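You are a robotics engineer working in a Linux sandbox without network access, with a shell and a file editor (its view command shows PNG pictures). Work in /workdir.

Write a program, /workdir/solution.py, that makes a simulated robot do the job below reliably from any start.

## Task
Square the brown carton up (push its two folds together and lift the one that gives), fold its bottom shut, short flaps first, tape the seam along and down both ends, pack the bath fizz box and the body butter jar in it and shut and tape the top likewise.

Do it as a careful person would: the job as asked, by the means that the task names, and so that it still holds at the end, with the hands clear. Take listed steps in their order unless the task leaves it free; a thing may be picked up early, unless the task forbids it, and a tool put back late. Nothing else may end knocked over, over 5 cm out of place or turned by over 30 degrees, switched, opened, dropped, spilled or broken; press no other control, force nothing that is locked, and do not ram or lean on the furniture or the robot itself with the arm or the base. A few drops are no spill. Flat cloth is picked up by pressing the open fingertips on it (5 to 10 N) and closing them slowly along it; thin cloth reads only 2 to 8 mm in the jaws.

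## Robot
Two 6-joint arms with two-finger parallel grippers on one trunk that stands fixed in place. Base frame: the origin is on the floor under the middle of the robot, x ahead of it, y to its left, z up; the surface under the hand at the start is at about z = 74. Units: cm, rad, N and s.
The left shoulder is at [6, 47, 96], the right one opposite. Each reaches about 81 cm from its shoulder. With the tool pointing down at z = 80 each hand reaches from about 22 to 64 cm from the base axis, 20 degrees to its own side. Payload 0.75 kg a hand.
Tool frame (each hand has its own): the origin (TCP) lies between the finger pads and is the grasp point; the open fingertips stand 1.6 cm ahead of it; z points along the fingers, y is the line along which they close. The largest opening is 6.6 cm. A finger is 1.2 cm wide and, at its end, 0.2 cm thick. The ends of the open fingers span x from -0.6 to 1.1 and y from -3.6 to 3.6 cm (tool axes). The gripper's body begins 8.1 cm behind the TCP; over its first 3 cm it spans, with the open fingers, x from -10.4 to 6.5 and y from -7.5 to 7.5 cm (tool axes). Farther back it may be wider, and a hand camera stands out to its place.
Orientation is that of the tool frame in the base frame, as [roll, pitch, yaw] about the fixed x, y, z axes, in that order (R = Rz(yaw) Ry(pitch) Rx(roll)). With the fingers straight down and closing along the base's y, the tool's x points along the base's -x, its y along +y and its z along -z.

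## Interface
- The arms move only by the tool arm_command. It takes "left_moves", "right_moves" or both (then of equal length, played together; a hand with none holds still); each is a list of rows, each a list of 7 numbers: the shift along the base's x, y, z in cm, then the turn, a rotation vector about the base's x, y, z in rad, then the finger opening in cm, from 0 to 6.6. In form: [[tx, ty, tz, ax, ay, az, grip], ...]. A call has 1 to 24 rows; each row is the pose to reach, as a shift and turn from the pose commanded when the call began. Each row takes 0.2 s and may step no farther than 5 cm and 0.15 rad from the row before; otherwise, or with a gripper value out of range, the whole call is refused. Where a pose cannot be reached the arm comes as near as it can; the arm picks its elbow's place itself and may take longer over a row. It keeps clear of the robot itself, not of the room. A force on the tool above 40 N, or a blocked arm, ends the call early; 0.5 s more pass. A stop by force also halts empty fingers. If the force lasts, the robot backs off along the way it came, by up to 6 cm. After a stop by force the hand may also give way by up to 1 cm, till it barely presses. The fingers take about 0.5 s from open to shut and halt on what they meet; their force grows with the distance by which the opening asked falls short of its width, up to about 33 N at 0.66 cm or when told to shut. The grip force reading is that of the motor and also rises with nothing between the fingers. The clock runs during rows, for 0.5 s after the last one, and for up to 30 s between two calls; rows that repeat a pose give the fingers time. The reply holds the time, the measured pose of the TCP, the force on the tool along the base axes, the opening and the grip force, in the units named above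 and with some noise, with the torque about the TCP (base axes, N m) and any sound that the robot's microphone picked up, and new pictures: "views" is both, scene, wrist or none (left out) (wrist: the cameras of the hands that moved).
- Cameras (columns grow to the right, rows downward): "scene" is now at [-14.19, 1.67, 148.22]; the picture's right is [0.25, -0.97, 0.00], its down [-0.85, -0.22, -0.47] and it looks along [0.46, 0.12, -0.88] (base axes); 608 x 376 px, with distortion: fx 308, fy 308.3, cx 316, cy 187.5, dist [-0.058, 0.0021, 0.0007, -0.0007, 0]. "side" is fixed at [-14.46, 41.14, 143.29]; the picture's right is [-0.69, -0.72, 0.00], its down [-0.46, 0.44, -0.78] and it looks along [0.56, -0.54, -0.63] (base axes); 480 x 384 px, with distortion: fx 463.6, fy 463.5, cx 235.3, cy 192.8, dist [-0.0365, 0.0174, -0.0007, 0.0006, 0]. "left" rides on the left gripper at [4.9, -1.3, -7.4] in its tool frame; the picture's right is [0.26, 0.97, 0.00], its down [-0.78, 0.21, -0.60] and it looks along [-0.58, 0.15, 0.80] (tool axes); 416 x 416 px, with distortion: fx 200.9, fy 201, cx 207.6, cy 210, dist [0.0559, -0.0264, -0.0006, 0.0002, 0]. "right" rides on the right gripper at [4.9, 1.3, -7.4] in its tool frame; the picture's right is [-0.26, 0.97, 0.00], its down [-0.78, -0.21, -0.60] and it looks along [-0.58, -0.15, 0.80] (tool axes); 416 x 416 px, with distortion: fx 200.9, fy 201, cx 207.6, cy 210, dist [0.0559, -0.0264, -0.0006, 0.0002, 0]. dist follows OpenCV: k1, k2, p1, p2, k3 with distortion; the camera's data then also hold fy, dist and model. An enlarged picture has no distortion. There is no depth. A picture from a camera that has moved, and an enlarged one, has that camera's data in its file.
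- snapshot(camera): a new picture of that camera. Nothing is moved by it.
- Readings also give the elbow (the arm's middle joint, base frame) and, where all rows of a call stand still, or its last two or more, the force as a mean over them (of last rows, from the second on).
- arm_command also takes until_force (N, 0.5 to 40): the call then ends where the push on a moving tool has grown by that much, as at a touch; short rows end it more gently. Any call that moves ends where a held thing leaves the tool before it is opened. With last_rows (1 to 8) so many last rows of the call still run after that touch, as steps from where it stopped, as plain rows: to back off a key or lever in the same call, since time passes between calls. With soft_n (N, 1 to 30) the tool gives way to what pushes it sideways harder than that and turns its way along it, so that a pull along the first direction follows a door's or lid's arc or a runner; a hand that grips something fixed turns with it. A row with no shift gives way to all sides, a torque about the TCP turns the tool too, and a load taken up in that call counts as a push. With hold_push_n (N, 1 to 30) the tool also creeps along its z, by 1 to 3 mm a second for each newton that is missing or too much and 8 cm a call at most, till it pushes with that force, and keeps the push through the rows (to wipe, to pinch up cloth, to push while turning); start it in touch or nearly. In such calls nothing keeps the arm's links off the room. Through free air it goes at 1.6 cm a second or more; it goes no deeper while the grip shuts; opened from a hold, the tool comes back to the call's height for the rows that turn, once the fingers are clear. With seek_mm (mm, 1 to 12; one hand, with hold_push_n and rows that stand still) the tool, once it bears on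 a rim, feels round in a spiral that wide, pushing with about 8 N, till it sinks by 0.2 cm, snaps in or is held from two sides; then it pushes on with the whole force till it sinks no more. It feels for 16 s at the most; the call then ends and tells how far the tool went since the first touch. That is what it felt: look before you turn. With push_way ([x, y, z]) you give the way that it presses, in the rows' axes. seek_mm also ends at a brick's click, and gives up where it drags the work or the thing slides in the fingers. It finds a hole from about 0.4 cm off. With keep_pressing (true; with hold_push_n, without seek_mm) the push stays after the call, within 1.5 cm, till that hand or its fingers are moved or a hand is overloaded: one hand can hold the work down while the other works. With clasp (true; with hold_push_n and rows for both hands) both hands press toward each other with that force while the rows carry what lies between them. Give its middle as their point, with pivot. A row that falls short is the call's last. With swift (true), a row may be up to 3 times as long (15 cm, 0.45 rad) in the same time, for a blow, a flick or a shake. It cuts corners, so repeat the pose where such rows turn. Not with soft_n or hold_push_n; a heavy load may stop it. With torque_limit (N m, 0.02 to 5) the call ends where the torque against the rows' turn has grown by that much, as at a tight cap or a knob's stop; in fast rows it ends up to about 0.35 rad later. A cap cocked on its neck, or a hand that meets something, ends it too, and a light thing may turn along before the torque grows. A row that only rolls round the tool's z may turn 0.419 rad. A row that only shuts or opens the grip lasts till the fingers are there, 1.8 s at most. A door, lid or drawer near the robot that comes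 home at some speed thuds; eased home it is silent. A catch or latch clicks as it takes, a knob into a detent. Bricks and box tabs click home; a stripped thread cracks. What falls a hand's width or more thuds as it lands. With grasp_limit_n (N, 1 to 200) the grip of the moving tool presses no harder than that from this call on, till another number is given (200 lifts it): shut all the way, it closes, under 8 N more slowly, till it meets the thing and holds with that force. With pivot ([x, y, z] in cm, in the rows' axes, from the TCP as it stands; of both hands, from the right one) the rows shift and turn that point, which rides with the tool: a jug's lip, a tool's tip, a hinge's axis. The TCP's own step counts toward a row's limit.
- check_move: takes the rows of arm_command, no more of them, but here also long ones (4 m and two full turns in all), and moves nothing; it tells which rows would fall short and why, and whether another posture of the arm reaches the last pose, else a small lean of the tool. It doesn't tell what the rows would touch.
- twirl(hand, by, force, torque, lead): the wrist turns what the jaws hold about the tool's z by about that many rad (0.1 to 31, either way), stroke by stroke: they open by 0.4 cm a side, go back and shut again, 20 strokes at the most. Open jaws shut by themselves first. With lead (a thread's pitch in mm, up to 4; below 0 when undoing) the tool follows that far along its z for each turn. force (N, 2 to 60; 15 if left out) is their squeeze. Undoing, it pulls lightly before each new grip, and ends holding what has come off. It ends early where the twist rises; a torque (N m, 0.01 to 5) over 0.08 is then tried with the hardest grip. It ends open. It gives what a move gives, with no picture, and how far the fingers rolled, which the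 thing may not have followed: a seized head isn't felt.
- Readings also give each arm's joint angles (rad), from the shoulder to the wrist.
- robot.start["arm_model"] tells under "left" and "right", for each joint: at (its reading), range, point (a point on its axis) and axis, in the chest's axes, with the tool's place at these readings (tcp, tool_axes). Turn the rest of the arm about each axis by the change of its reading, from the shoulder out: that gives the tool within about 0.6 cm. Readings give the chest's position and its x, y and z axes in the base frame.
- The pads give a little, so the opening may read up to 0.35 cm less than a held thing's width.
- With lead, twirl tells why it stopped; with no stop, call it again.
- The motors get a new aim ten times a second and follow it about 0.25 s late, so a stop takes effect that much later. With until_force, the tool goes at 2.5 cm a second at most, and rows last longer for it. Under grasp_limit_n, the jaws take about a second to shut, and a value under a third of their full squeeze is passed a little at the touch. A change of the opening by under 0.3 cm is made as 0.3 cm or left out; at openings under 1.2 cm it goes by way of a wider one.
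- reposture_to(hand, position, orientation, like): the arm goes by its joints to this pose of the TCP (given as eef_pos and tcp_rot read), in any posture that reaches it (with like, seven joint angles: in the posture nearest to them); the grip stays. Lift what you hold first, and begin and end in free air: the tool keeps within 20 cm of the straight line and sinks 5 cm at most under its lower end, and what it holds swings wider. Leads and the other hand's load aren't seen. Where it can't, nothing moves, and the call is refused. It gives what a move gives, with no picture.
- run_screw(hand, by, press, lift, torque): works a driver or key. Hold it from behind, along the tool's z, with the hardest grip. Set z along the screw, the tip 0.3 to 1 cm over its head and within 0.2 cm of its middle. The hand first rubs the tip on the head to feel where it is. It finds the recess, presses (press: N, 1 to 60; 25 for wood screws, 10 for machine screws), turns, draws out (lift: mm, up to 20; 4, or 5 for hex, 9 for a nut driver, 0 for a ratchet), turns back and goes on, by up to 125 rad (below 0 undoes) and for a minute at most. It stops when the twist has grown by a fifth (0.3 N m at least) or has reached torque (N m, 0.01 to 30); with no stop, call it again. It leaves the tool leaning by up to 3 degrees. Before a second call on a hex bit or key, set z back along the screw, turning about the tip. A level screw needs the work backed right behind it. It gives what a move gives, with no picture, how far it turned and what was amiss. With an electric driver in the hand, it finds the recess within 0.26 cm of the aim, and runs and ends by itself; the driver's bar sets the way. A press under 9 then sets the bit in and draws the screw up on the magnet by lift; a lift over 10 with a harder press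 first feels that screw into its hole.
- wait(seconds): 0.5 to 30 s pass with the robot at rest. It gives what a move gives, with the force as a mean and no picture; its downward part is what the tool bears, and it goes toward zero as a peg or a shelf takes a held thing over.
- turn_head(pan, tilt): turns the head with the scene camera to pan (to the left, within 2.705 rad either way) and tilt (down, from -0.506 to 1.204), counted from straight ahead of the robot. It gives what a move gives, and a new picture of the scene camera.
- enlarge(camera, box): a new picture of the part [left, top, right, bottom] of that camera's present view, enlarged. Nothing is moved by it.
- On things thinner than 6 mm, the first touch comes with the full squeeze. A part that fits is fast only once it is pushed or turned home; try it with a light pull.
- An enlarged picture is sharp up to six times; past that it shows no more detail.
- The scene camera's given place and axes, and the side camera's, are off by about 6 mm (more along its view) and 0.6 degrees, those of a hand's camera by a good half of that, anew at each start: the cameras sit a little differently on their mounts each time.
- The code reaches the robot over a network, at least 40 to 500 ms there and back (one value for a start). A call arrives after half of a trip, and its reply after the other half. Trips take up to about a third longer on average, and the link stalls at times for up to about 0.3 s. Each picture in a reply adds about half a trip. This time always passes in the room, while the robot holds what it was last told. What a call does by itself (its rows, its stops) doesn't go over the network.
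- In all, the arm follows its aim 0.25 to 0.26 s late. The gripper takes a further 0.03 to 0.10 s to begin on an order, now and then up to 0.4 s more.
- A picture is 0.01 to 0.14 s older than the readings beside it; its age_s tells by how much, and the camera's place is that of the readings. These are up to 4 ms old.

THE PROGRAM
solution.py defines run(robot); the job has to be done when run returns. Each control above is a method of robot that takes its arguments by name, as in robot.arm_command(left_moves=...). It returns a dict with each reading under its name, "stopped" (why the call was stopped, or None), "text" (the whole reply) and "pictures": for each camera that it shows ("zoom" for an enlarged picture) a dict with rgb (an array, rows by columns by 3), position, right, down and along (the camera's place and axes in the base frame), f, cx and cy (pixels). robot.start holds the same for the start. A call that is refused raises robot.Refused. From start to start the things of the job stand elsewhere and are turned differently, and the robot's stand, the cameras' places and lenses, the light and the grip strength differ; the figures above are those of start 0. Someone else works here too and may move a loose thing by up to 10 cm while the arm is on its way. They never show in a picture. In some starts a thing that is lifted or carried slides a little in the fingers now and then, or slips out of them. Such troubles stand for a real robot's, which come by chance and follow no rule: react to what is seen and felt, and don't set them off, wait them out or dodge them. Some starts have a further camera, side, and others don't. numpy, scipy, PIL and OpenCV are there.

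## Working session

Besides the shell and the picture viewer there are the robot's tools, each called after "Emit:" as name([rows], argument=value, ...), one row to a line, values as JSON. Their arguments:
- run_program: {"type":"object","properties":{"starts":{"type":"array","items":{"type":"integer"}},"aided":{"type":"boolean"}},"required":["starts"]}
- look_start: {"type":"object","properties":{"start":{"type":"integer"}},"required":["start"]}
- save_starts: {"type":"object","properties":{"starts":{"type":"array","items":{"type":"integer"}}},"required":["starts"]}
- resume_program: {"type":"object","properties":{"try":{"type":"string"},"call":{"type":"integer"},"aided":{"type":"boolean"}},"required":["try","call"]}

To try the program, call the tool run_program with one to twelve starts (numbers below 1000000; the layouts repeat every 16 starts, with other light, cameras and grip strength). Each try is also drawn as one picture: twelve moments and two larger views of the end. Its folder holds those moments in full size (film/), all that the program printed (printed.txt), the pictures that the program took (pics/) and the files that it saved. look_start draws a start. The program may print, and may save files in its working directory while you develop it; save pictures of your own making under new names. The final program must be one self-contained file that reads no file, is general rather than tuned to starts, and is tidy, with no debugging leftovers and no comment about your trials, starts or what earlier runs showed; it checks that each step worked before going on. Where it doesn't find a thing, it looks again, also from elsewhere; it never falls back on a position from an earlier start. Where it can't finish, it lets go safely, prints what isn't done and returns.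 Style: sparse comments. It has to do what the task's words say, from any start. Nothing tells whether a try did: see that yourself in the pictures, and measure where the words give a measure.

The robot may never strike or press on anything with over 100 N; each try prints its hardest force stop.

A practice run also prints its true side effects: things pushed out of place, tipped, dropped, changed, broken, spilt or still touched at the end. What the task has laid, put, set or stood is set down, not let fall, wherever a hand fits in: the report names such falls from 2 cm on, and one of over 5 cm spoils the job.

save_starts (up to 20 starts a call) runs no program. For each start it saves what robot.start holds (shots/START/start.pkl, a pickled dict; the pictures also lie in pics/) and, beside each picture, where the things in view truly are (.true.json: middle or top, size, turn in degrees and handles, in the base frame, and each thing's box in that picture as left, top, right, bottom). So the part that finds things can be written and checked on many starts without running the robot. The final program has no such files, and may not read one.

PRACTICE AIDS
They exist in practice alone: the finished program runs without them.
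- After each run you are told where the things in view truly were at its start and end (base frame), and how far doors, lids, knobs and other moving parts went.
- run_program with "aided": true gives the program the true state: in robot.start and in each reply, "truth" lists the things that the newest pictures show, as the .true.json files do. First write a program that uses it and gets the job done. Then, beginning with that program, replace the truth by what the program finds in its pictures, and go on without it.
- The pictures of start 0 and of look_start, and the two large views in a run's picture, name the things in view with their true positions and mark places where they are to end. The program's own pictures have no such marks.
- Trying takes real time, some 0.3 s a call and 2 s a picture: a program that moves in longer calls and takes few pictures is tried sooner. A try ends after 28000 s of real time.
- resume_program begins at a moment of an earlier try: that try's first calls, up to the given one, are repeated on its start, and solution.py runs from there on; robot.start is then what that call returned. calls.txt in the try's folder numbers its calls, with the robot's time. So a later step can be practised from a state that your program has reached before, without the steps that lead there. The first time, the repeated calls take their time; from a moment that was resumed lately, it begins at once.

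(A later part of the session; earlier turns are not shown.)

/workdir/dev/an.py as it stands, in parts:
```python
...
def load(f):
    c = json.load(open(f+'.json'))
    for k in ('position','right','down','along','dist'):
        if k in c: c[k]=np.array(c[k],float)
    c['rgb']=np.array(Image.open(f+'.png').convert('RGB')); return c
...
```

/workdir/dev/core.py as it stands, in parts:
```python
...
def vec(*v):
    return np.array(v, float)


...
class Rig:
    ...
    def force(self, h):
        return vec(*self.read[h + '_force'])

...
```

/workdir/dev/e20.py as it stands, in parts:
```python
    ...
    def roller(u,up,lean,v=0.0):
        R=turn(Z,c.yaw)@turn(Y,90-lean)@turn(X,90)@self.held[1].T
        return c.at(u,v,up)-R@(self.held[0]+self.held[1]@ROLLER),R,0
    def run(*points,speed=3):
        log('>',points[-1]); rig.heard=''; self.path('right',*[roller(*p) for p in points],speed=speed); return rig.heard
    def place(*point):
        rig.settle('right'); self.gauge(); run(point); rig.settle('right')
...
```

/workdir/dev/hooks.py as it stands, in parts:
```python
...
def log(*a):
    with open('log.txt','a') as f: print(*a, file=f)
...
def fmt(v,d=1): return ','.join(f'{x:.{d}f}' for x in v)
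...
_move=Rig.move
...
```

```bash
cd /workdir && cat dev/stub.py dev/hooks.py dev/e20.py res.py tl.sh lg.sh; ls runs | tail -8
```

```text
import os
JIT=(lambda v:(vec(v[0],v[1],0),v[2]))([float(x) for x in os.environ.get('JIT','0,0,0').split(',')])


class Eyes:
    def __init__(self,rig): self.rig=rig
    def view(self,P,half,kind,**more):
        g=self.rig; c=g.cams['scene']; H,W=c['rgb'].shape[:2]
        u,v=project(c,P); hw=half*c['f']/((P-c['position'])@c['along'])
        box=[int(max(0,u-hw)),int(max(0,v-hw)),int(min(W,u+hw)),int(min(H,v+hw))]
        z=g.take(g.robot.enlarge(camera='scene',box=box))['pictures']['zoom']; record(g,kind,z,**more); return truth(g)
    def head(self,pan,tilt):
        g=self.rig; g.take(g.robot.turn_head(pan=pan,tilt=tilt)); record(g,'scene',g.cams['scene'],pan=pan,tilt=tilt)
    def calibrate(self):
        for pan,tilt in((0.7,1.2),(-0.7,1.2),(0,1.2),(0,0.85)): self.head(pan,tilt)
        self.start=truth(self.rig); self.moved=None
    def flat(self):
        g=self.rig; g.take(g.robot.snapshot(camera='scene')); record(g,'scene',g.cams['scene'])
        if MOCK:
            t=self.start['brown carton']; f=Flat(vec(*t['centre'][:2],TABLE)+7.5*heading(t['yaw']),t['yaw'])
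            if self.moved: f=Flat(*self.moved)
            return f
        t=carton_truth(truth(g)); t=carton_truth(self.view(t.c,25,'flat'))
        return Flat(vec(*t.c[:2],TABLE),bearing(t.R[:,0]))
    def carton(self,guess):
        T=self.view(guess.mid+(11 if guess.roll!=TOP_UP else 8)*Z,21,'carton',guess=guess)
        if MOCK: return (replace(guess,skew=0,mid=guess.mid+JIT[0]*(guess.roll!=getattr(self,'was',None)),yaw=guess.yaw+JIT[1]*(guess.roll!=getattr(self,'was',None))),setattr(self,'was',guess.roll))[0]
        c=true_carton(T)
        if c.roll==LYING and c.skew>60: return None
        return c
    def gun(self,guess=None):
        g=self.rig
        if guess is None:
            if not MOCK: g.take(g.robot.snapshot(camera='scene')); record(g,'scene',g.cams['scene'])
            t=truth(g).get('red tape gun') or self.start['red tape gun']; guess=vec(*t['handles'][0]),turn(Z,t['yaw'])@turn(X,t['tilt'])
        T=self.view(guess[0]+guess[1]@vec(9,1.5,0),19,'gun',guess=guess)
        return guess if MOCK else gun_truth(T,guess[1]) or guess
    def good(self,name):
        n={'box':'bath fizz box','jar':'body butter jar'}[name]; t=self.start[n]
        t=self.view(vec(*t['centre']),13,name).get(n,t)
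        return Good(vec(*t['centre'][:2],t['foot_top_z'][1]),t['yaw'],t['size'][2])
    def wrist(self,name):
        g=self.rig; g.take(g.robot.snapshot(camera='left')); record(g,'wrist_'+name,g.cams['left']); self.good(name)

import json, pickle, os, sys, re, traceback
np.set_printoptions(precision=2, suppress=True, linewidth=160)
MOCK='mock' in os.getcwd()
def log(*a):
    with open('log.txt','a') as f: print(*a, file=f)
def truth(g): return {t['name']:t for t in g.read.get('truth') or []}
def fmt(v,d=1): return ','.join(f'{x:.{d}f}' for x in v)
WALLS=('front','right','back','left')
def parts_model(c,R,th,fl):
    d=vec(np.cos(th),0,np.sin(th)); n=vec(-np.sin(th),0,np.cos(th)); out={}
    for w,mid,inw,h in(('front',-7.525*d,Z,4.3),('back',7.525*d,-Z,4.3),('right',10.5*X,n,3.9),('left',-10.5*X,-n,3.9)):
        m=mid-0.175*inw
        out['brown carton'+('' if w=='front' else f' {w} wall'),'centre']=m
        for e,s in(('top',1),('bottom',-1)):
            f=np.radians(fl.get((w,e),0)); p=m+s*h*Y
            out[f'brown carton {w} {e} flap','pivot']=p; out[f'brown carton {w} {e} flap','centre']=p+3.8*(s*Y*np.cos(f)+inw*np.sin(f))
    return {k:c+R@v for k,v in out.items()}
class CT: pass
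def carton_truth(T):
    fl={(w,e):T[f'brown carton {w} {e} flap']['now'] for w in WALLS for e in('top','bottom') if f'brown carton {w} {e} flap' in T}
    ths=[T[f'brown carton {w} wall']['now'] if w!='back' else 180-T['brown carton back wall']['now'] for w in WALLS[1:] if f'brown carton {w} wall' in T]
    best=None
    for th in ([np.mean(ths)] if ths else range(0,136,1)):
        M=parts_model(np.zeros(3),np.eye(3),np.radians(th),fl); K=[k for k in M if k[0] in T and k[1] in T[k[0]]]
        if len(K)<3: return None
        A=np.array([M[k] for k in K]); B=np.array([T[k[0]][k[1]] for k in K]); a,b=A.mean(0),B.mean(0)
        r,e=Rot.align_vectors(B-b,A-a)
        if best is None or e<best[0]: best=(e,th,r.as_matrix(),b-r.as_matrix()@a)
    t=CT(); t.err,t.th,t.R,t.c=best; t.fl=fl; return t
def true_carton(T):
    t=carton_truth(T)
    if t is None: return None
    top=t.R[:,1]; mid=vec(t.c[0],t.c[1],TABLE)
    if abs(top[2])<0.7: return Carton(mid,bearing(top),LYING,90-t.th)
    U=t.R[:,0]*np.sign(t.R[0,0]); V=np.cross(Z,U); e='top' if top[2]>0 else 'bottom'
    short=t.R@vec(np.cos(np.radians(t.th)),0,np.sin(np.radians(t.th))); s=np.sign(short@V)
    order=(('back','front') if s>0 else ('front','back'))+(('right','left') if t.R[0,0]>0 else ('left','right'))
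    return Carton(mid,bearing(U),TOP_UP if top[2]>0 else BOTTOM_UP,wrap(bearing(short*s)-bearing(V)),tuple(t.fl.get((w,e),np.nan) for w in order))
def gun_truth(T,R0):
    from scipy.optimize import least_squares
    t=T.get('red tape gun')
    if not t: return None
    c,o=vec(*t['centre']),vec(*t['handles'][0])
    def res(w):
        R=expm(w)@R0; dy=(np.arctan2(R[1,0],R[0,0])-np.radians(t['yaw'])+np.pi)%(2*np.pi)-np.pi
        return np.r_[(R@vec(9.34,1.70,0)-(c-o))/0.05, dy*np.hypot(*R[:2,0])/0.006, (np.arccos(np.clip(R[2,2],-1,1))-np.radians(t['tilt']))/0.006, w/0.2]
    R=expm(least_squares(res,np.zeros(3)).x)@R0
    return (o+c-R@vec(9.34,1.70,0))/2, R
JOB=[None]
def caller():
    f=sys._getframe(2); names=[]
    while f:
        if f.f_code.co_name not in('move','path','both','fly','go','shift','run','swing','<lambda>','park','logged','look','gauge','view','carry','place','rolls') and f.f_locals.get('self') is not None and not names:
            if isinstance(f.f_locals['self'],Job): return f'{f.f_code.co_name}:{f.f_lineno-getattr(Job,f.f_code.co_name,f).__code__.co_firstlineno if hasattr(Job,f.f_code.co_name) else 0}'
        f=f.f_back
    return '?'
def cstate(g,tag='',hands=HANDS):
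    T=truth(g); t=carton_truth(T); out=f"{tag} t={g.read['clock']:.0f} "; job=JOB[0]; c=None
    if t:
        c=true_carton(T); out+=f"c={fmt(t.c)} y{c.yaw:.0f} th={t.th:.0f} "
        tilt=np.degrees(np.arcsin(np.clip(t.R[2,1],-1,1)))
        if c.roll==LYING: out+=f"e1z={t.R[2,0]:.2f} "
        else: out+='F['+' '.join('-' if np.isnan(f) else f'{f:.0f}' for f in c.flaps)+'] '
        if 1.5<abs(tilt)<88.5: out+=f'pitch={tilt:.0f} '
    for h in hands:
        p=g.tip(h)
        if c and c.roll!=LYING: p=(p-c.at(0,0,0))@np.column_stack([c.U,c.V,Z])
        out+=f"| {h[0]} {fmt(p)} e={fmt(g.lag(h))} F={fmt(g.force(h),0)} "
        if g.arm[h].grip==0 and g.opening(h)>0.15: out+=f'o={g.opening(h):.1f}/{g.read[h+"_gripper_force"]:.0f} '
    if job and g.arm['right'].load and g.opening('right')>1 and g.arm['right'].grip==0:
        m=gun_truth(T,g.rot('right')@job.held[1])
        if m and c:
            F=np.column_stack([c.U,c.V,Z]); est=g.pos('right')+g.rot('right')@(job.held[0]+job.held[1]@ROLLER); r=m[0]+m[1]@ROLLER
            out+=f"| roller {fmt((r-c.at(0,0,0))@F)} d={fmt((r-est)@F)} lean={np.degrees(np.arctan2(m[1][:,0]@c.U,-m[1][2,0])):.0f} ax={fmt(m[1][:,2]@F,2)} "
    if 'pack' in tag:
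        for n in('bath fizz box','body butter jar'):
            if n in T and c: out+=f"| {n[-3:]} {fmt((vec(*T[n]['centre'])-c.at(0,0,0))@np.column_stack([c.U,c.V,Z]))} t{T[n]['tilt']} "
    log(out+(' STOP '+g.read['stopped'][11:90] if g.read['stopped'] else '')+''.join(' SHORT '+str(v)[:110] for k,v in g.read.items() if 'out of reach' in k)+''.join(f' {k}={v}' for k,v in g.read.items() if k=='heard'))
    with open('truth.jsonl','a') as fo: fo.write(json.dumps({'tag':tag,'t':g.read['clock'],'truth':g.read.get('truth'),'aim':{h:[g.arm[h].p.tolist(),g.arm[h].R.tolist()] for h in HANDS},'sent':{h:[v.tolist() for v in g.arm[h].sent] for h in HANDS},'r':{k:v for k,v in g.read.items() if k not in('pictures','truth','arm_model','text')}})+'\n')
_move=Rig.move
def logged(self,paths,*a,**k):
    ok=_move(self,paths,*a,**k); cstate(self,caller(),tuple(paths)); return ok
Rig.move=logged
def plain(o):
    if isinstance(o,(Carton,Flat,Good)): return ('@'+type(o).__name__,dict(o.__dict__))
    return o
def unplain(o):
    if isinstance(o,tuple) and len(o)==2 and isinstance(o[0],str) and o[0][:1]=='@': return globals()[o[0][1:]](**o[1])
    return o
def record(g,kind,cam,**more):
    n=len([f for f in os.listdir('.') if f.startswith('look_')])
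    cv2.imwrite(f'img_{n:03d}.png',cam['rgb'][...,::-1])
    pickle.dump({'kind':kind,'tag':caller(),'cam':{k:v for k,v in cam.items() if k!='rgb'},'truth':truth(g),'read':{k:v for k,v in g.read.items() if k not in('pictures','truth','arm_model','text')},**{k:plain(v) for k,v in more.items()}},open(f'look_{n:03d}.pkl','wb'))
def save_ck(job,name):
    g=job.rig; g.take(g.robot.wait(seconds=0.5))
    pickle.dump({'arm':{h:dict(g.arm[h].__dict__) for h in HANDS},'cams':g.cams,'read':g.read,'job':{k:plain(v) for k,v in job.__dict__.items() if k not in('rig','eyes')},'eyes':{k:plain(v) for k,v in job.eyes.__dict__.items() if k!='rig'}},open(f'ck_{name}.pkl','wb'))
    log(f"CK {name} {g.read['clock']}")
def load_ck(robot,path):
    d=pickle.load(open(path,'rb')); g=Rig.__new__(Rig); g.robot=robot; g.read=robot.start if 'left_eef_pos' in robot.start and not MOCK else d['read']; g.cams=d['cams']; g.arm={}; g.heard=''
    for h in HANDS:
        g.arm[h]=Arm.__new__(Arm); g.arm[h].__dict__.update(d['arm'][h])
        if isinstance(g.arm[h].load,np.ndarray): g.arm[h].load=None
        if MOCK: robot.q[h]=g.arm[h].q; robot.cmd[h]=g.arm[h].sent
    job=Job.__new__(Job); job.rig=g; job.eyes=Eyes(g); job.__dict__.update({k:unplain(v) for k,v in d['job'].items()}); job.eyes.__dict__.update({k:unplain(v) for k,v in d['eyes'].items()})
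    return job
def run(robot):
    job=load_ck(robot,CK) if CK else Job(robot); JOB[0]=job
    if CK and STEPS[STAGE]=='fold' and job.rig.arm['right'].q[4]<0: job.rig.swing({'right':ASIDE},1,**FAST)
    if CK and len(getattr(job,'gun_place',()))!=2: t=job.eyes.start.get('red tape gun') or truth(job.rig)['red tape gun']; job.gun_place=vec(*t['handles'][0]),turn(Z,t['yaw'])
    for i,name in enumerate(STEPS):
        if i<=STAGE or i>LAST: continue
        log(f'== {i} {name}')
        try: getattr(job,name)()
        except Exception as e:
            log('FAILED',traceback.format_exc()[-900:]); print('FAILED in',name,repr(e)[:150])
            if MOCK: raise
            return
        save_ck(job,str(i))
if MOCK:
    _drag=Job.drag
    def drag(self,flat,goal,angle):
        _drag(self,flat,goal,angle); self.eyes.moved=(goal,flat.yaw+angle)
    Job.drag=drag
    Job.squeeze=lambda self,hands,across,first,last,pinch:(self.both(hands((first+last)/2)),(first+last)/2)[1]
    _lift=Job.lift_fold; Job.lift_fold=lambda self,*a:(_lift(self,*a),self.both({h:tip_at(a[0].mid+SIDE[h]*17.2*Y+(0.3 if h=="left" else 7)*Z,inward(h,0,20),0) for h in HANDS}),True)[2]

def tape_test(self):
    rig,c=self.rig,self.look()
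    def roller(u,up,lean,v=0.0):
        R=turn(Z,c.yaw)@turn(Y,90-lean)@turn(X,90)@self.held[1].T
        return c.at(u,v,up)-R@(self.held[0]+self.held[1]@ROLLER),R,0
    def run(*points,speed=3):
        log('>',points[-1]); rig.heard=''; self.path('right',*[roller(*p) for p in points],speed=speed); return rig.heard
    def place(*point):
        rig.settle('right'); self.gauge(); run(point); rig.settle('right')
    def steady(u,up): return tip_at(c.at(u,5.3,up),turn(c.U,-40)@frame(turn(c.V,5)@-Z,x=-c.U),0)
    def left_over():
        rig.shift('left',3*Z,speed=6)
        self.path('left',tip_at(c.at(-6,3,4),frame(turn(c.V,-10)@-Z,x=-c.U),0),steady(-5,4),steady(1,3)); self.path('left',steady(1,-0.8),speed=4)
    def leave():
        self.path('left',steady(1,3),raised(steady(1,3),6)); self.park('left'); run((-10,max(4,clear-5),25,-4),(4,clear,0,-20),speed=14); self.look()
        k=1; C=np.column_stack([[0.26,0.97,0],[-0.78,0.21,-0.6],[-0.58,0.15,0.8]]); eye=c.at(20,12,12); a=unit(c.at(10,0,-2)-eye); r=unit(np.cross(a,c.V))
        try:
            self.path('left',(c.at(12,14,14),DOWN,6.6),(c.at(15,5,5),turn(Z,-40)@DOWN,6.6)); rig.take(rig.robot.snapshot(camera='left')); record(rig,'left',rig.cams['left'])
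        except Trouble as e: log(e)
    clear=95-c.at(0,0,0)[2]
    self.swing_gun(-1.5); self.fly({'right':roller(12,clear,3,-24)}); self.gauge(); run((14.5,3,3,-12),(14.5,-4.8,3),speed=10)
    exec(TRIAL,{**globals(),**locals()})
Job.seal=tape_test
TRIAL='''
place(14,-5.5,3)
for u,h in((10.2,-5.5),(10.2,-4.5),(9.5,-4.5),(9.5,-3.5),(8.8,-3.5),(8.8,-2.5),(9.5,-1.5),(10.2,-0.5),(10.8,1)): run((u,h,3))
run((11,2.2,3),(10.3,2,3),(10,0.5,3),speed=2)
for u,h in((8.5,0.5),(7,0.5),(5.5,1.1),(4,1.4),(2.5,0.8),(1,0.8)): run((u+1,h,0),(u,h,0))
left_over()
run((-8,0.5,5),speed=4); run((-10,0.4,5)); run((-11,0.3,8)); run((-11.6,0.1,15)); run((-11.8,-0.3,25)); run((-11.6,-0.3,40)); run((-11.4,-0.3,55)); self.gauge()
for h in(-0.5,-1.5,-2.5,-3.5,-4.5,-5.5): run((-10.6,h,60))
run((-11.2,-5.5,50)); run((-11.7,-5.5,38)); run((-15,-4.5,38)); run((-16,4,35),speed=6)
leave()
'''
#!/usr/bin/env python3
"""res.py FILES LAST [RUN STAGE] : builds solution.py, prints the call number to resume from"""
import sys,re,os,glob
src=''.join(open(f'/workdir/dev/{n}.py').read() for n in sys.argv[1].split(','))+f'\nLAST={sys.argv[2]}\n'
if len(sys.argv)>3:
    run=sys.argv[3]; d=f'/workdir/runs/{run}'
    t=float(re.search(rf'CK {sys.argv[4]} (\S+)',open(d+'/log.txt').read()).group(1))
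    L=[l.split() for l in open(d+'/calls.txt') if l[0].isdigit()]
    k=min((l for l in L if 'wait' in l),key=lambda l:abs(float(l[1])-t)); print('resume',run,'call',k)
    src+=f"\nCK={d+'/ck_'+sys.argv[4]+'.pkl'!r}\nSTAGE={sys.argv[4]}\n"
else: src+="\nCK=None\nSTAGE=-1\n"
open('/workdir/solution.py','w').write(src)
#!/bin/bash
# tl.sh RUN : condensed tape log
sed -E 's/e1z=[-0-9.]* //; s/ t=[0-9]+//; s/-0\.0([, ])/0\1/g; s/ th=[0-9]+//; s/\| r [^ ]* /| /; s/c=//; s/,(85.9|78.5)//; s/o=2.2.(2[5-9]|3.) \|//; s/F\[90 90 90 90\] //; s/^\? //; s/ F=[^ ]*//' runs/$1/log.txt | awk '/^>/{printf "%-18s", substr($0,3); next}{print}' | cut -c1-${2:-150}
#!/bin/bash
# lg.sh RUN PATTERN [head N]
grep -E "$2" runs/$1/log.txt | sed -E 's/e1z=[-0-9.]* //; s/ t=[0-9]+//; s/-0\.0/0/g; s/^([a-z]{4})[a-z_]*:/\1:/; s/the force on the tool passed.*//' | cut -c1-${4:-170} | head -${3:-40}
057_start7
058_start7
059_start44
059_start7
060_start7
061_start7
062_start7
063_start7
```

```bash
cd /workdir && ./tl.sh 063_start7 2>/dev/null | head -90; ls runs/063*; ls runs/062_start7 | head -30
```

```text
== 6 seal
swing_gun:4 34.3,-3.0 y-15 | e=-0.1,0.1,0.1  roller 15.5,-50.9,3.6 d=0.1,0.5,-1.1 lean=13 ax=0.20,-0.77,0.60 
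tape_test:0 34.3,-3.0 y-15 | e=0,0,0.2  roller 12.2,-23.0,4.7 d=0.2,1.1,-0.7 lean=4 ax=0.00,-1.00,-0.03 
(14.5, -4.8, 3)   tape_test:0 34.3,-3.0 y-15 | e=0.0,0.1,-0.3  roller 14.5,0.1,-5.0 d=0.0,0.2,0.1 lean=3 ax=-0.01,-1.00,0.00 
<module>:0 34.3,-3.0 y-15 | e=0.0,0.2,-0.5  roller 14.4,0.1,-5.3 d=0.0,0,0.0 lean=3 ax=0.03,-1.00,-0.00 
(14, -5.5, 3)     <module>:0 34.3,-3.0 y-15 | e=0.0,0.1,-0.5  roller 13.8,0.4,-5.9 d=0.1,0.3,0.0 lean=3 ax=-0.07,-1.00,0.00 
<module>:0 34.3,-3.0 y-15 | e=-0.1,0,0.0  roller 14.1,0.0,-5.5 d=0.1,0.0,0.0 lean=4 ax=-0.00,-1.00,-0.00 
(10.2, -5.5, 3)   <module>:0 34.3,-3.0 y-15 | e=0.7,-0.6,0.3  roller 12.0,-0.3,-5.3 d=0.3,0.0,0.0 lean=6 ax=-0.00,-1.00,-0.00 
(10.2, -4.5, 3)   <module>:0 34.3,-3.0 y-15 | e=0.5,-0.6,0.6  roller 12.1,-0.4,-3.9 d=0.6,0.0,0.0 lean=7 ax=0.01,-1.00,-0.00 
(9.5, -4.5, 3)    <module>:0 34.3,-3.0 y-15 | e=0.8,-0.7,0.3  roller 12.0,0.0,-4.3 d=0.6,0.3,0 lean=7 ax=-0.03,-1.00,-0.02 
(9.5, -3.5, 3)    <module>:0 34.3,-3.0 y-15 | e=0.6,-0.6,0.6  roller 12.0,-0.4,-2.9 d=1.0,0.1,0.0 lean=8 ax=-0.01,-1.00,-0.00  heard=rip
(8.8, -3.5, 3)    <module>:0 34.3,-3.0 y-15 | e=1.0,-0.8,0.4  roller 12.1,-0.5,-3.3 d=1.1,0.1,0 lean=9 ax=0.01,-1.00,-0.00 
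(8.8, -2.5, 3)    <module>:0 34.3,-3.0 y-15 | e=0.9,-0.8,0.3  roller 12.1,-0.5,-2.3 d=1.3,0.2,0 lean=10 ax=-0.02,-1.00,-0.00 
(9.5, -1.5, 3)    <module>:0 34.3,-3.0 y-15 | e=0.6,-0.6,-0.3  roller 12.1,-0.3,-2.0 d=1.3,0.4,-0.1 lean=8 ax=-0.07,-1.00,-0.00 
(10.2, -0.5, 3)   <module>:0 34.3,-3.0 y-15 | e=0.3,-0.3,-0.3  roller 12.2,-0.2,-0.9 d=1.4,0.2,-0.1 lean=8 ax=-0.04,-1.00,0.00 
(10.8, 1, 3)      <module>:0 34.3,-3.0 y-15 | e=0.2,-0.1,-0.3  roller 12.2,0.0,0.6 d=1.0,0.2,-0.2 lean=6 ax=-0.03,-1.00,0.00 
(10, 0.5, 3)      <module>:0 34.3,-3.0 y-15 | e=0,-0.2,1.4  roller 10.8,0.2,1.8 d=0.4,0,-0.1 lean=5 ax=0.00,-1.00,-0.02  heard=rip
(8.5, 0.5, 0)     <module>:0 34.3,-3.0 y-15 | e=0,-0.2,1.4  roller 9.0,0.1,1.8 d=0.2,-0.3,-0.1 lean=1 ax=0.02,-1.00,-0.02 
(7, 0.5, 0)       <module>:0 34.3,-3.0 y-15 | e=0,-0.2,1.4  roller 7.5,0.0,1.8 d=0.1,-0.3,0 lean=1 ax=0.02,-1.00,-0.02  heard=rip
(5.5, 1.1, 0)     <module>:0 34.3,-3.0 y-15 | e=0.0,-0.1,0.8  roller 6.1,0.5,1.7 d=0.4,0.2,-0.1 lean=2 ax=-0.07,-1.00,-0.02 
(4, 1.4, 0)       <module>:0 34.3,-3.0 y-15 | e=0,-0.1,0.5  roller 4.5,0.5,1.7 d=0.3,0.3,-0.1 lean=1 ax=-0.08,-1.00,-0.01 
(2.5, 0.8, 0)     <module>:0 34.3,-3.0 y-15 | e=-0.1,-0.2,1.1  roller 3.2,0.2,1.8 d=0.4,-0.1,-0.1 lean=2 ax=-0.02,-1.00,-0.02  heard=rip
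(1, 0.8, 0)       <module>:0 34.3,-3.0 y-15 | e=0,-0.2,1.1  roller 1.7,0.2,1.8 d=0.4,0,-0.1 lean=2 ax=-0.02,-1.00,-0.02 
left_over:0 34.3,-2.8 y-15 | l -6.9,-0.2,2.8 e=-0.4,-0.2,0.1 | roller 1.5,0.0,1.8 d=0.3,-0.1,0 lean=1 ax=-0.03,-1.00,-0.02 
left_over:0 34.3,-3.0 y-15 | l 0.9,5.3,2.8 e=0,0.1,-0.2 | roller 1.6,0.2,1.8 d=0.2,-0.1,-0.1 lean=1 ax=-0.03,-1.00,-0.02 
left_over:0 34.3,-3.2 y-15 | l 1.0,5.3,0 e=0,-0.2,0.8 | roller 1.7,0.5,1.8 d=0.3,-0.1,-0.1 lean=2 ax=-0.02,-1.00,-0.02 
(-8, 0.5, 5)      <module>:0 34.3,-3.3 y-15 | e=0,-0.3,1.2  roller -7.5,0.8,1.8 d=0.4,0.2,0.1 lean=6 ax=-0.04,-1.00,-0.03  heard=snap, rip
(-10, 0.4, 5)     <module>:0 34.3,-3.3 y-15 | e=0.0,-0.3,1.3  roller -9.5,0.8,1.8 d=0.3,0.3,0.1 lean=6 ax=-0.04,-1.00,-0.03  heard=rip
(-11, 0.3, 8)     <module>:0 34.3,-3.3 y-15 | e=0.0,-0.4,1.3  roller -10.6,0.7,1.8 d=0.2,0.0,0.1 lean=9 ax=0.01,-1.00,-0.04 
(-11.6, 0.1, 15)  <module>:0 34.3,-3.3 y-15 | e=-0.2,-0.6,0.9  roller -11.7,0.4,1.2 d=0.1,0.4,0.2 lean=15 ax=-0.06,-1.00,-0.03 
(-11.8, -0.3, 25) <module>:0 34.3,-3.3 y-15 | e=-0.2,-0.1,-0.3  roller -12.2,0.4,-0.4 d=0,0.4,0.3 lean=24 ax=-0.04,-1.00,-0.02 
(-11.6, -0.3, 40) <module>:0 34.3,-3.3 y-15 | e=-0.1,-0.1,-0.2  roller -12.1,0.6,-0.3 d=-0.2,0.5,0.3 lean=39 ax=-0.03,-1.00,-0.04 
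(-11.4, -0.3, 55) <module>:0 34.3,-3.3 y-15 | e=-0.2,-0.1,-0.1  roller -12.3,0.6,-0.5 d=-0.5,0.5,0.1 lean=53 ax=-0.01,-1.00,-0.04 
(-10.6, -0.5, 60) <module>:0 34.4,-3.3 y-15 | e=-0.7,-0.1,-0.4  roller -12.0,0.4,-1.5 d=-0.4,0.3,-0.4 lean=57 ax=0.02,-1.00,0.00  heard=rip
(-10.6, -1.5, 60) <module>:0 34.4,-3.3 y-15 | e=-0.7,0,-0.3  roller -12.2,0.5,-2.6 d=-0.6,0.2,-0.6 lean=57 ax=0.02,-1.00,0.00 
(-10.6, -2.5, 60) <module>:0 34.4,-3.3 y-15 | e=-0.6,0.0,-0.5  roller -12.1,0.5,-3.7 d=-0.5,0.2,-0.5 lean=57 ax=0.03,-1.00,0.02 
(-10.6, -3.5, 60) <module>:0 34.4,-3.3 y-15 | e=-0.6,0,-0.3  roller -12.1,0.6,-4.6 d=-0.5,0.3,-0.6 lean=57 ax=0.02,-1.00,0.00 
(-10.6, -4.5, 60) <module>:0 34.4,-3.3 y-15 | e=-0.6,0,-0.4  roller -12.1,0.6,-5.7 d=-0.5,0.3,-0.6 lean=57 ax=0.02,-1.00,0.00 
(-10.6, -5.5, 60) <module>:0 34.5,-3.3 y-15 | e=-0.6,0,-0.4  roller -12.1,0.6,-6.7 d=-0.6,0.3,-0.6 lean=57 ax=0.02,-1.00,0.00 
(-11.2, -5.5, 50) <module>:0 34.5,-3.3 y-15 | e=-0.1,-0.2,-0.1  roller -12.2,0.3,-6.2 d=-0.6,0.2,-0.5 lean=47 ax=0.00,-1.00,0.00 
(-11.7, -5.5, 38) <module>:0 34.5,-3.3 y-15 | e=-0.2,-0.2,0.0  roller -12.8,0.4,-6.0 d=-0.6,0.2,-0.4 lean=35 ax=0.02,-1.00,0.00 
(-15, -4.5, 38)   <module>:0 34.5,-3.3 y-15 | e=0,-0.2,-0.2  roller -15.8,0.3,-5.1 d=-0.5,0.2,-0.4 lean=36 ax=0.01,-1.00,0.00 
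(-16, 4, 35)      <module>:0 34.5,-3.3 y-15 | e=0,-0.3,0.1  roller -16.9,0.2,3.6 d=-0.4,0.0,-0.4 lean=33 ax=0.01,-1.00,0.00 
leave:0 34.5,-3.2 y-15 | l 0.9,5.6,9.1 e=0.1,0.1,0.1 | roller -16.9,0.0,3.8 d=-0.5,0,-0.3 lean=32 ax=-0.01,-1.00,-0.00 
leave:0 34.5,-3.2 y-15 | l -12.2,20.9,16.1 e=-0.1,0.1,0.5 | roller -16.9,0.0,3.8 d=-0.5,0,-0.3 lean=32 ax=-0.01,-1.00,-0.00 
(4, np.float64(5.200000000000003), 0, -20)leave:0 34.5,-3.2 y-15 | e=-0.2,0.1,0  roller 3.2,-20.6,4.5 d=-0.3,-0.8,-0.7 lean=-0 ax=0.05,-1.00,0.02  hea
the left hand cannot reach [ 50.   7. 104.]
CK 6 386.0
calls.txt
ck_6.pkl
film
film.png
img_000.png
img_001.png
img_002.png
img_003.png
img_004.png
log.txt
look_000.pkl
look_001.pkl
look_002.pkl
look_003.pkl
look_004.pkl
pics
printed.txt
solution.py
truth.jsonl
calls.txt
ck_10.pkl
ck_11.pkl
ck_12.pkl
ck_13.pkl
ck_14.pkl
ck_15.pkl
ck_6.pkl
ck_7.pkl
ck_8.pkl
ck_9.pkl
film
film.png
img_000.png
img_001.png
img_002.png
img_003.png
img_004.png
img_005.png
img_006.png
img_007.png
img_008.png
img_009.png
img_010.png
img_011.png
img_012.png
img_013.png
img_014.png
img_015.png
img_016.png
```

View /workdir/runs/063_start7/film.png

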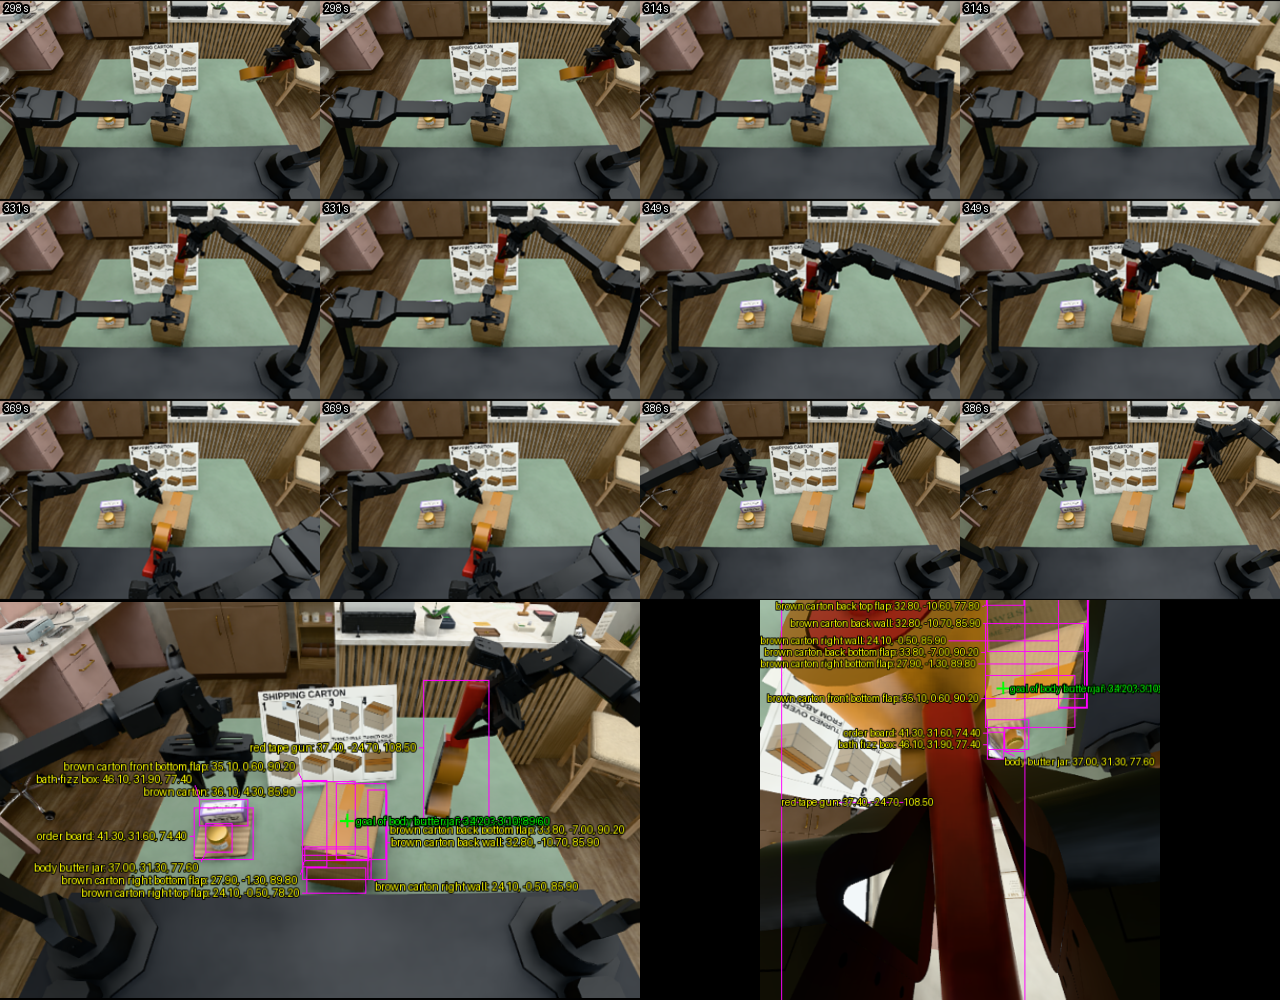

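```bash
cd /workdir && cat mont.py; ls runs/063_start7/film; python3 mont.py /tmp/m.png 3 0.7 runs/063_start7/img_00[0-4].png; cat runs/063_start7/printed.txt | tail -20
```

```text
import sys
from PIL import Image, ImageDraw
def mont(files, out, cols=2, scale=1.0):
    ims=[Image.open(f).convert('RGB') for f in files]
    ims=[i.resize((int(i.width*scale),int(i.height*scale)),Image.LANCZOS) for i in ims]
    w=max(i.width for i in ims); h=max(i.height for i in ims)
    W=Image.new('RGB',(w*cols,h*((len(ims)+cols-1)//cols)))
    for j,im in enumerate(ims):
        ImageDraw.Draw(im).text((3,3),files[j].split('/')[-1][:-4],fill=(255,255,0))
        W.paste(im,((j%cols)*w,(j//cols)*h))
    W.save(out)
if __name__=='__main__':
    mont(sys.argv[4:], sys.argv[1], int(sys.argv[2]), float(sys.argv[3]))
00_298s.png
01_298s.png
02_314s.png
03_314s.png
04_331s.png
05_331s.png
06_349s.png
07_349s.png
08_369s.png
09_369s.png
10_386s.png
11_386s.png
```

View /workdir/runs/063_start7/img_004.png

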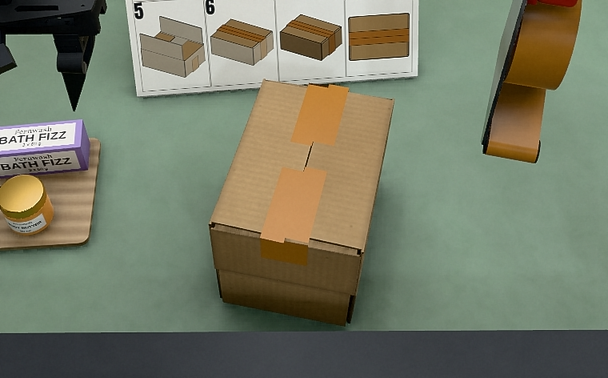

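```bash
cd /workdir && python3 - <<'E'
import pickle,numpy as np
d=pickle.load(open('shots/0/start.pkl','rb'))
print(d.keys())
print(d['text'][:3000])
E
cat shots/0/pics/000_scene.true.json 2>/dev/null | head -c 3000; ls shots/0 shots/0/pics
```

```text
dict_keys(['stopped', 'text', 'clock', 'left_eef_pos', 'left_tcp_rot', 'left_force', 'left_ft_torque', 'left_opening', 'left_gripper_force', 'left_joint angles', 'left_elbow', 'right_eef_pos', 'right_tcp_rot', 'right_force', 'right_ft_torque', 'right_opening', 'right_gripper_force', 'right_joint angles', 'right_elbow', 'chest position', 'chest axes', 'head pan, tilt', 'pictures', 'arm_model'])
clock: 0.0
left_eef_pos: [33.09, 12.67, 101.12]
left_tcp_rot: [3.131, -0.009, 3.141]
left_force: [-0.4, -0.3, 0.9]
left_ft_torque: [0.05, -0.01, -0.02]
left_opening: 6.59
left_gripper_force: 0.1
left_joint angles: [0.902, 0.283, 0.0, 1.356, 0.0, 1.517, 0.901]
left_elbow: [14.7, 36.02, 123.22]
right_eef_pos: [37.15, -19.13, 100.93]
right_tcp_rot: [-3.135, -0.01, -3.14]
right_force: [0.2, 0.3, -0.4]
right_ft_torque: [0.03, -0.03, -0.03]
right_opening: 6.59
right_gripper_force: 0.0
right_joint angles: [0.73, 0.215, 0.0, 1.461, 0.002, 1.478, 0.728]
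right_elbow: [15.08, -38.89, 124.01]
chest position: [0.0, 0.01, 95.99]
chest axes: [[1.0, 0.0004, 0.0], [-0.0004, 1.0, 0.0], [0.0, 0.0, 1.0]]
head pan, tilt: [0.251, 1.08]
{"time_s": 0.0, "things": [{"name": "brown carton", "centre": [34.3, -10.8, 74.2], "size": [21.0, 8.6, 0.4], "yaw": -63.0, "tilt": 0, "foot_top_z": [74.0, 74.3]}, {"name": "bath fizz box", "centre": [46.1, 22.5, 77.4], "size": [12.5, 4.8, 5.0], "yaw": -85.0, "tilt": 0, "foot_top_z": [74.9, 79.9], "box": [276, 96, 321, 123]}, {"name": "brown carton inside", "top": [31.0, -12.4, 81.8], "size": [19.8, 13.8], "yaw": -63.0}, {"name": "body butter jar", "centre": [37.0, 22.1, 77.6], "size": [5.7, 5.7, 5.4], "yaw": -88.0, "tilt": 0, "foot_top_z": [74.9, 80.3], "box": [280, 120, 301, 146]}, {"name": "brown carton back wall", "centre": [41.1, -24.1, 75.1], "moves": "turns", "axis": [-0.89, -0.45, 0.0], "pivot": [45.9, -33.5, 74.9], "now": 178.0, "shut_open": [90.0, 0.0], "box": [412, 141, 492, 180]}, {"name": "brown carton back bottom flap", "centre": [33.9, -27.8, 75.1], "handles": [[32.7, -32.2, 75.1]], "moves": "turns", "axis": [0.45, -0.89, 0.0], "pivot": [37.3, -26.1, 75.1], "now": 0.0, "shut_open": [90.0, 0.0], "box": [425, 166, 504, 205]}, {"name": "brown carton back top flap", "centre": [48.4, -20.4, 75.1], "handles": [[51.0, -19.1, 75.1]], "moves": "turns", "axis": [-0.45, 0.89, 0.0], "pivot": [45.0, -22.2, 75.1], "now": 0.0, "shut_open": [90.0, 0.0], "box": [404, 121, 477, 154]}, {"name": "brown carton left wall", "centre": [33.0, -8.1, 74.8], "moves": "turns", "axis": [-0.89, -0.45, 0.0], "pivot": [36.4, -14.8, 74.9], "now": 2.0, "shut_open": [90.0, 0.0], "box": [362, 154, 423, 191]}, {"name": "brown carton front bottom flap", "centre": [27.1, -14.4, 74.2], "handles": [[22.9, -12.8, 74.2]], "moves":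 "turns", "axis": [-0.45, 0.89, 0.0], "pivot": [30.5, -12.7, 74.2], "now": 0.0, "shut_open": [90.0, 0.0], "box": [372, 181, 453, 212]}, {"name": "brown carton left bottom flap", "centre": [26.1, -11.6, 74.8], "handles": [[24.5, -15.1, 74.9]], "moves": "turns", "axis": [0.45, -0.89, 0.03], "pivot": [29.5, -9.9, 74.8], "now": 0.0, "shut_open": [90.0, 0.0], "box": [372, 179, 433, 211]}, {"name": "order board", "centre": [41.3, 22.3, 74.4], "size": [15.0, 17.0, 0.9], "yaw": -88.0, "tilt": 0, "foot_top_z": [74.0, 74.9], "box": [264, 109, 324, 155]}, {"name": "brown carton front top flap", "centre": [41.6, -7.1, 74.2], "handles": [[44.2, -5.7, 74.2]], "moves": "turns", "axis": [0.45, -0.89, 0.0], "pivot": [38.2, -8.8, 74.2], "now": 0.0, "shut_open": [90.0, 0.0], "box": [355, 134, 413, 165]}, {"name": "brown carton left top flap", "centre": [39.9, -4.6, 74.8], "handles": [[42.5, -3.2, 74.8]], "moves": "turns", "axis": [-0.45, 0.89, -0.03], "pivot": [36.5, -6.3, 74.8], "now": 0.0, "shut_open": [90.0, 0.0], "box": [355, 134, 412, 166]}, {"name": "carton leaflet", "centre": [69.3, -14.0, 87.3], "size": [42.0, 19.3, 26.5], "yaw": -85.0, "tilt": 0, "foot_top_z": [74.0, 100.5], "box": [357, -10, 518, 116]}, {"name": "red tape gun", "centre": [41.0, -48.0, 76.9], "size": [30.7, 12.5, 5.8], "yaw": 10.0, "tilt": 0, "foot_top_z": [74.0, 79.8], "handles": [[32.1, -51.shots/0:
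pics
start.pkl

shots/0/pics:
000_left.json
000_left.png
000_left.true.json
000_right.json
000_right.png
000_right.true.json
000_scene.json
000_scene.png
000_scene.true.json
000_side.json
000_side.png
000_side.true.json
```

```bash
cd /workdir && ls pics | head -20; grep -l . runs/*/printed.txt | head -3; ls runs | head -12; ls runs/001*/ runs/002*/ | head -60
```

```text
all0.png
all1.png
lay.png
m.png
m2.png
runs/002_start0/printed.txt
runs/003_start0/printed.txt
runs/004_start3/printed.txt
002_start0
003_start0
004_start3
005_start3
006_start3
007_start12
007_start3
008_start12
009_start12
010_start12
010_start28
011_start12
runs/002_start0/:
calls.txt
film
film.png
pics
printed.txt
solution.pyls: cannot access 'runs/001*/': No such file or directory
```

```bash
cd /workdir && ls runs/002_start0/pics runs/003_start0/pics; cat runs/002_start0/solution.py | head -30
```

```text
runs/002_start0/pics:
000_left.json
000_left.png
000_right.json
000_right.png
000_scene.json
000_scene.png
000_side.json
000_side.png
001_left.json
001_left.png
001_right.json
001_right.png
001_scene.json
001_scene.png
002_left.json
002_left.png
002_right.json
002_right.png
002_scene.json
002_scene.png
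003_scene.json
003_scene.png
004_zoom.json
004_zoom.png
005_zoom.json
005_zoom.png
006_zoom.json
006_zoom.png
007_zoom.json
007_zoom.png
008_zoom.json
008_zoom.png
009_zoom.json
009_zoom.png
010_zoom.json
010_zoom.png
011_zoom.json
011_zoom.png
012_zoom.json
012_zoom.png

runs/003_start0/pics:
000_left.json
000_left.png
000_right.json
000_right.png
000_scene.json
000_scene.png
000_side.json
000_side.png
001_scene.json
001_scene.png
003_zoom.json
003_zoom.png
004_zoom.json
004_zoom.png
007_zoom.json
007_zoom.png
009_zoom.json
009_zoom.png
012_zoom.json
012_zoom.png
017_right.json
017_right.png
018_zoom.json
018_zoom.png
022_right.json
022_right.png
023_zoom.json
023_zoom.png
028_right.json
028_right.png
029_zoom.json
029_zoom.png
035_right.json
035_right.png
036_zoom.json
036_zoom.png
041_right.json
041_right.png
042_zoom.json
042_zoom.png
import numpy as np, json
from PIL import Image
def run(robot):
    s = robot.start
    print(s.get('truth'))
    print([a for a in dir(robot) if not a.startswith('_')])
    L = [[-8*k/8, 30*k/8, 5*k/8, 0,0,0, 6.6] for k in range(1,9)]
    R = [[-15*k/8, -8*k/8, 12*k/8, 0,0,0, 6.6] for k in range(1,9)]
    r = robot.arm_command(left_moves=L, right_moves=R, views='both')
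    print(r['text'])
    print({k:v for k,v in r.items() if k not in ('pictures','text')})
    L = [[0, 0, 0, 0,0,0, 6.6] for k in range(1,11)]
    R = [[15*k/10, -40*k/10, 0, 0,0,0, 6.6] for k in range(1,11)]
    r = robot.arm_command(left_moves=L, right_moves=R, views='both')
    print(r['text'])
    r = robot.turn_head(pan=-0.2, tilt=0.7)
    print(r['text'])
    p = r['pictures']['scene']
    def proj(P):
        d = np.array(P)-p['position']
        return p['cx']+p['f']*d@p['right']/(d@p['along']), p['cy']+p['f']*d@p['down']/(d@p['along'])
    u,v = proj([69.3,-14,87.3])
    r = robot.enlarge(camera='scene', box=[int(u-80),int(v-55),int(u+80),int(v+55)])
    print(r['text'], {k:(v if k!='rgb' else v.shape) for k,v in r['pictures']['zoom'].items()})
    for du in (-35,35):
        for dv in (-22,22):
            r = robot.enlarge(camera='scene', box=[int(u+du-45),int(v+dv-30),int(u+du+45),int(v+dv+30)])
    u,v = proj([41,-48,77])
    r = robot.enlarge(camera='scene', box=[int(u-60),int(v-50),int(u+60),int(v+50)])
    u,v = proj([37,-17,75])
```

View /workdir/runs/002_start0/pics/004_zoom.png

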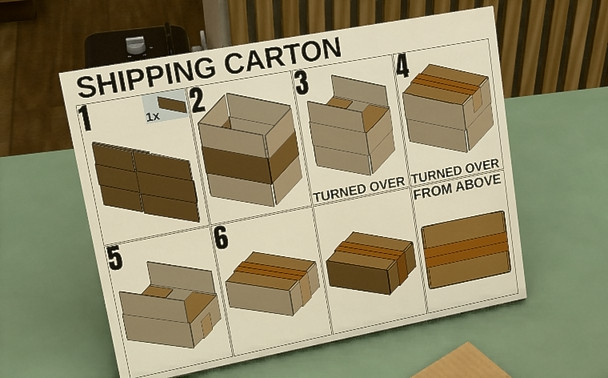

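```bash
cd /workdir && python3 - <<'E'
s=open('dev/hooks.py').read()
s=s.replace("""ax={fmt(m[1][:,2]@F,2)} \"""","""T={vec(*g.read['right_ft_torque'])@c.V:.2f} f={fmt(g.force('right')@F,0)} \"""")
open('dev/hooks.py','w').write(s)
s=open('dev/e20.py').read()
i=s.index("TRIAL='''")
s=s[:i]+"""TRIAL='''
place(14,-5.5,0)
for lean,u in((3,10.2),(-1,10.8),(-1,9.8),(-1,8.8),(-5,11.2),(-5,10.2),(-5,9.2),(-9,11.2),(-9,10.2),(7,8.0)):
    quiet((13.5,-5.5,lean)); quiet((u,-5.5,lean)); log('TRIAL',lean,u)
    run((u,-3.5,lean),speed=1.5); run((u,-1.5,lean),speed=1.5); run((15,-1.5,lean),(17,-1.5,3),(17,6,3),speed=8); quiet((15,-5.5,3),speed=8)
'''
"""
s=s.replace("    def place(*point):","    def quiet(*points,speed=4):\n        rig.heard=''; _move(rig,{'right':[roller(*p) for p in points]},speed=speed)\n        if rig.heard or rig.read['stopped']: log('quiet',points[-1],rig.heard,rig.read['stopped'])\n    def place(*point):")
open('dev/e20.py','w').write(s)
E
./res.py core,things,stub,job,hooks,e20 6 061_start7 5
```

```text
resume 061_start7 call ['183', '298.9', 's', 'wait']
```

Emit:
resume_program(try="061_start7", call=183, aided=true)

```text
start 7: the program ran to its end; ended at 407 s after 57 calls; force stops 1, the hardest at 40 N; side effects: order carton back bottom is still touched; order carton front bottom is still touched; order gun is still touched; picture: runs/064_start7/film.png
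truly, at the start (base frame, cm): brown carton middle [36.2, 8.2, 74.2], turned -105.0 degrees; bath fizz box middle [46.1, 31.9, 77.4], turned -83.0 degrees; brown carton inside top [32.6, 9.1, 81.8], turned -105.0 degrees; body butter jar middle [37.0, 31.3, 77.6], turned -86.0 degrees; brown carton back wall middle [32.4, -6.3, 75.1], turned to 178.0 degrees (shut 90.0, open 0.0); brown carton back top flap middle [40.3, -8.4, 75.1], turned to 0.0 degrees (shut 90.0, open 0.0); brown carton back bottom flap middle [24.5, -4.3, 75.1], turned to 0.0 degrees (shut 90.0, open 0.0); brown carton left wall middle [36.9, 11.1, 74.8], turned to 2.0 degrees (shut 90.0, open 0.0); brown carton front top flap middle [44.0, 6.1, 74.2], turned to 0.0 degrees (shut 90.0, open 0.0); brown carton left top flap middle [44.4, 9.1, 74.8], turned to 0.0 degrees (shut 90.0, open 0.0); brown carton front bottom flap middle [28.3, 10.2, 74.2], turned to 0.0 degrees (shut 90.0, open 0.0); brown carton left bottom flap middle [29.4, 13.0, 74.8], turned to 0.0 degrees (shut 90.0, open 0.0); order board middle [41.3, 31.6, 74.4], turned -86.0 degrees; carton leaflet middle [69.9, 0.7, 87.3], turned -85.0 degrees; red tape gun middle [41.0, -38.0, 76.9], turned 10.0 degrees
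truly, at the end (base frame, cm): brown carton middle [36.0, 4.5, 85.9], turned 165.0 degrees; bath fizz box middle [46.1, 31.9, 77.4], turned -83.0 degrees; brown carton inside top [34.0, -2.9, 89.6], turned 165.0 degrees; body butter jar middle [37.0, 31.3, 77.6], turned -86.0 degrees; brown carton right bottom flap middle [27.7, -1.1, 89.8], turned to 89.7 degrees (shut 90.0, open 0.0); brown carton right wall middle [24.0, -0.2, 85.9], turned to 92.3 degrees (shut 90.0, open 0.0); brown carton front bottom flap middle [35.0, 0.8, 90.3], turned to 89.3 degrees (shut 90.0, open 0.0); red tape gun middle [55.2, -9.1, 98.7], turned -165.0 degrees; brown carton back bottom flap middle [33.6, -6.8, 90.3], turned to 88.8 degrees (shut 90.0, open 0.0); brown carton back wall middle [32.6, -10.5, 85.9], turned to 87.7 degrees (shut 90.0, open 0.0); brown carton left bottom flap middle [40.9, -5.0, 89.8], turned to 89.7 degrees (shut 90.0, open 0.0); brown carton right top flap middle [24.0, -0.2, 78.2], turned to 0.1 degrees (shut 90.0, open 0.0); brown carton front top flap middle [36.0, 4.3, 77.8], turned to 1.8 degrees (shut 90.0, open 0.0); brown carton back top flap middle [32.6, -10.5, 77.8], turned to 0.4 degrees (shut 90.0, open 0.0); brown carton left wall middle [44.6, -5.8, 85.9], turned to 92.3 degrees (shut 90.0, open 0.0); carton leaflet middle [69.9, 0.7, 87.3], turned -85.0 degrees
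truly, parts that move: brown carton back wall turns from 90 (shut) to 0 (open) degrees: 178 at the start, 87.7 to 178 on the way, 87.7 at the end; brown carton back top flap turns from 90 (shut) to 0 (open) degrees: 0 at the start, 0 to 0.4 on the way, 0.4 at the end; brown carton back bottom flap turns from 90 (shut) to 0 (open) degrees: 0 at the start, 0 to 89.9 on the way, 88.8 at the end; brown carton left wall turns from 90 (shut) to 0 (open) degrees: 2 at the start, 2 to 92.3 on the way, 92.3 at the end; brown carton front top flap turns from 90 (shut) to 0 (open) degrees: 0 at the start, 0 to 2.2 on the way, 1.8 at the end; brown carton left top flap turns from 90 (shut) to 0 (open) degrees: 0 at the start, 0 to 0 on the way, 0 at the end; brown carton front bottom flap turns from 90 (shut) to 0 (open) degrees: 0 at the start, 0 to 90.3 on the way, 89.3 at the end; brown carton left bottom flap turns from 90 (shut) to 0 (open) degrees: 0 at the start, 0 to 90 on the way, 89.7 at the end
FAILED in seal Stopped('stopped in row 5 (right hand): the force on the tool passed its limit at 40 N (the readings are from after the stop); the commanded pose is n
```

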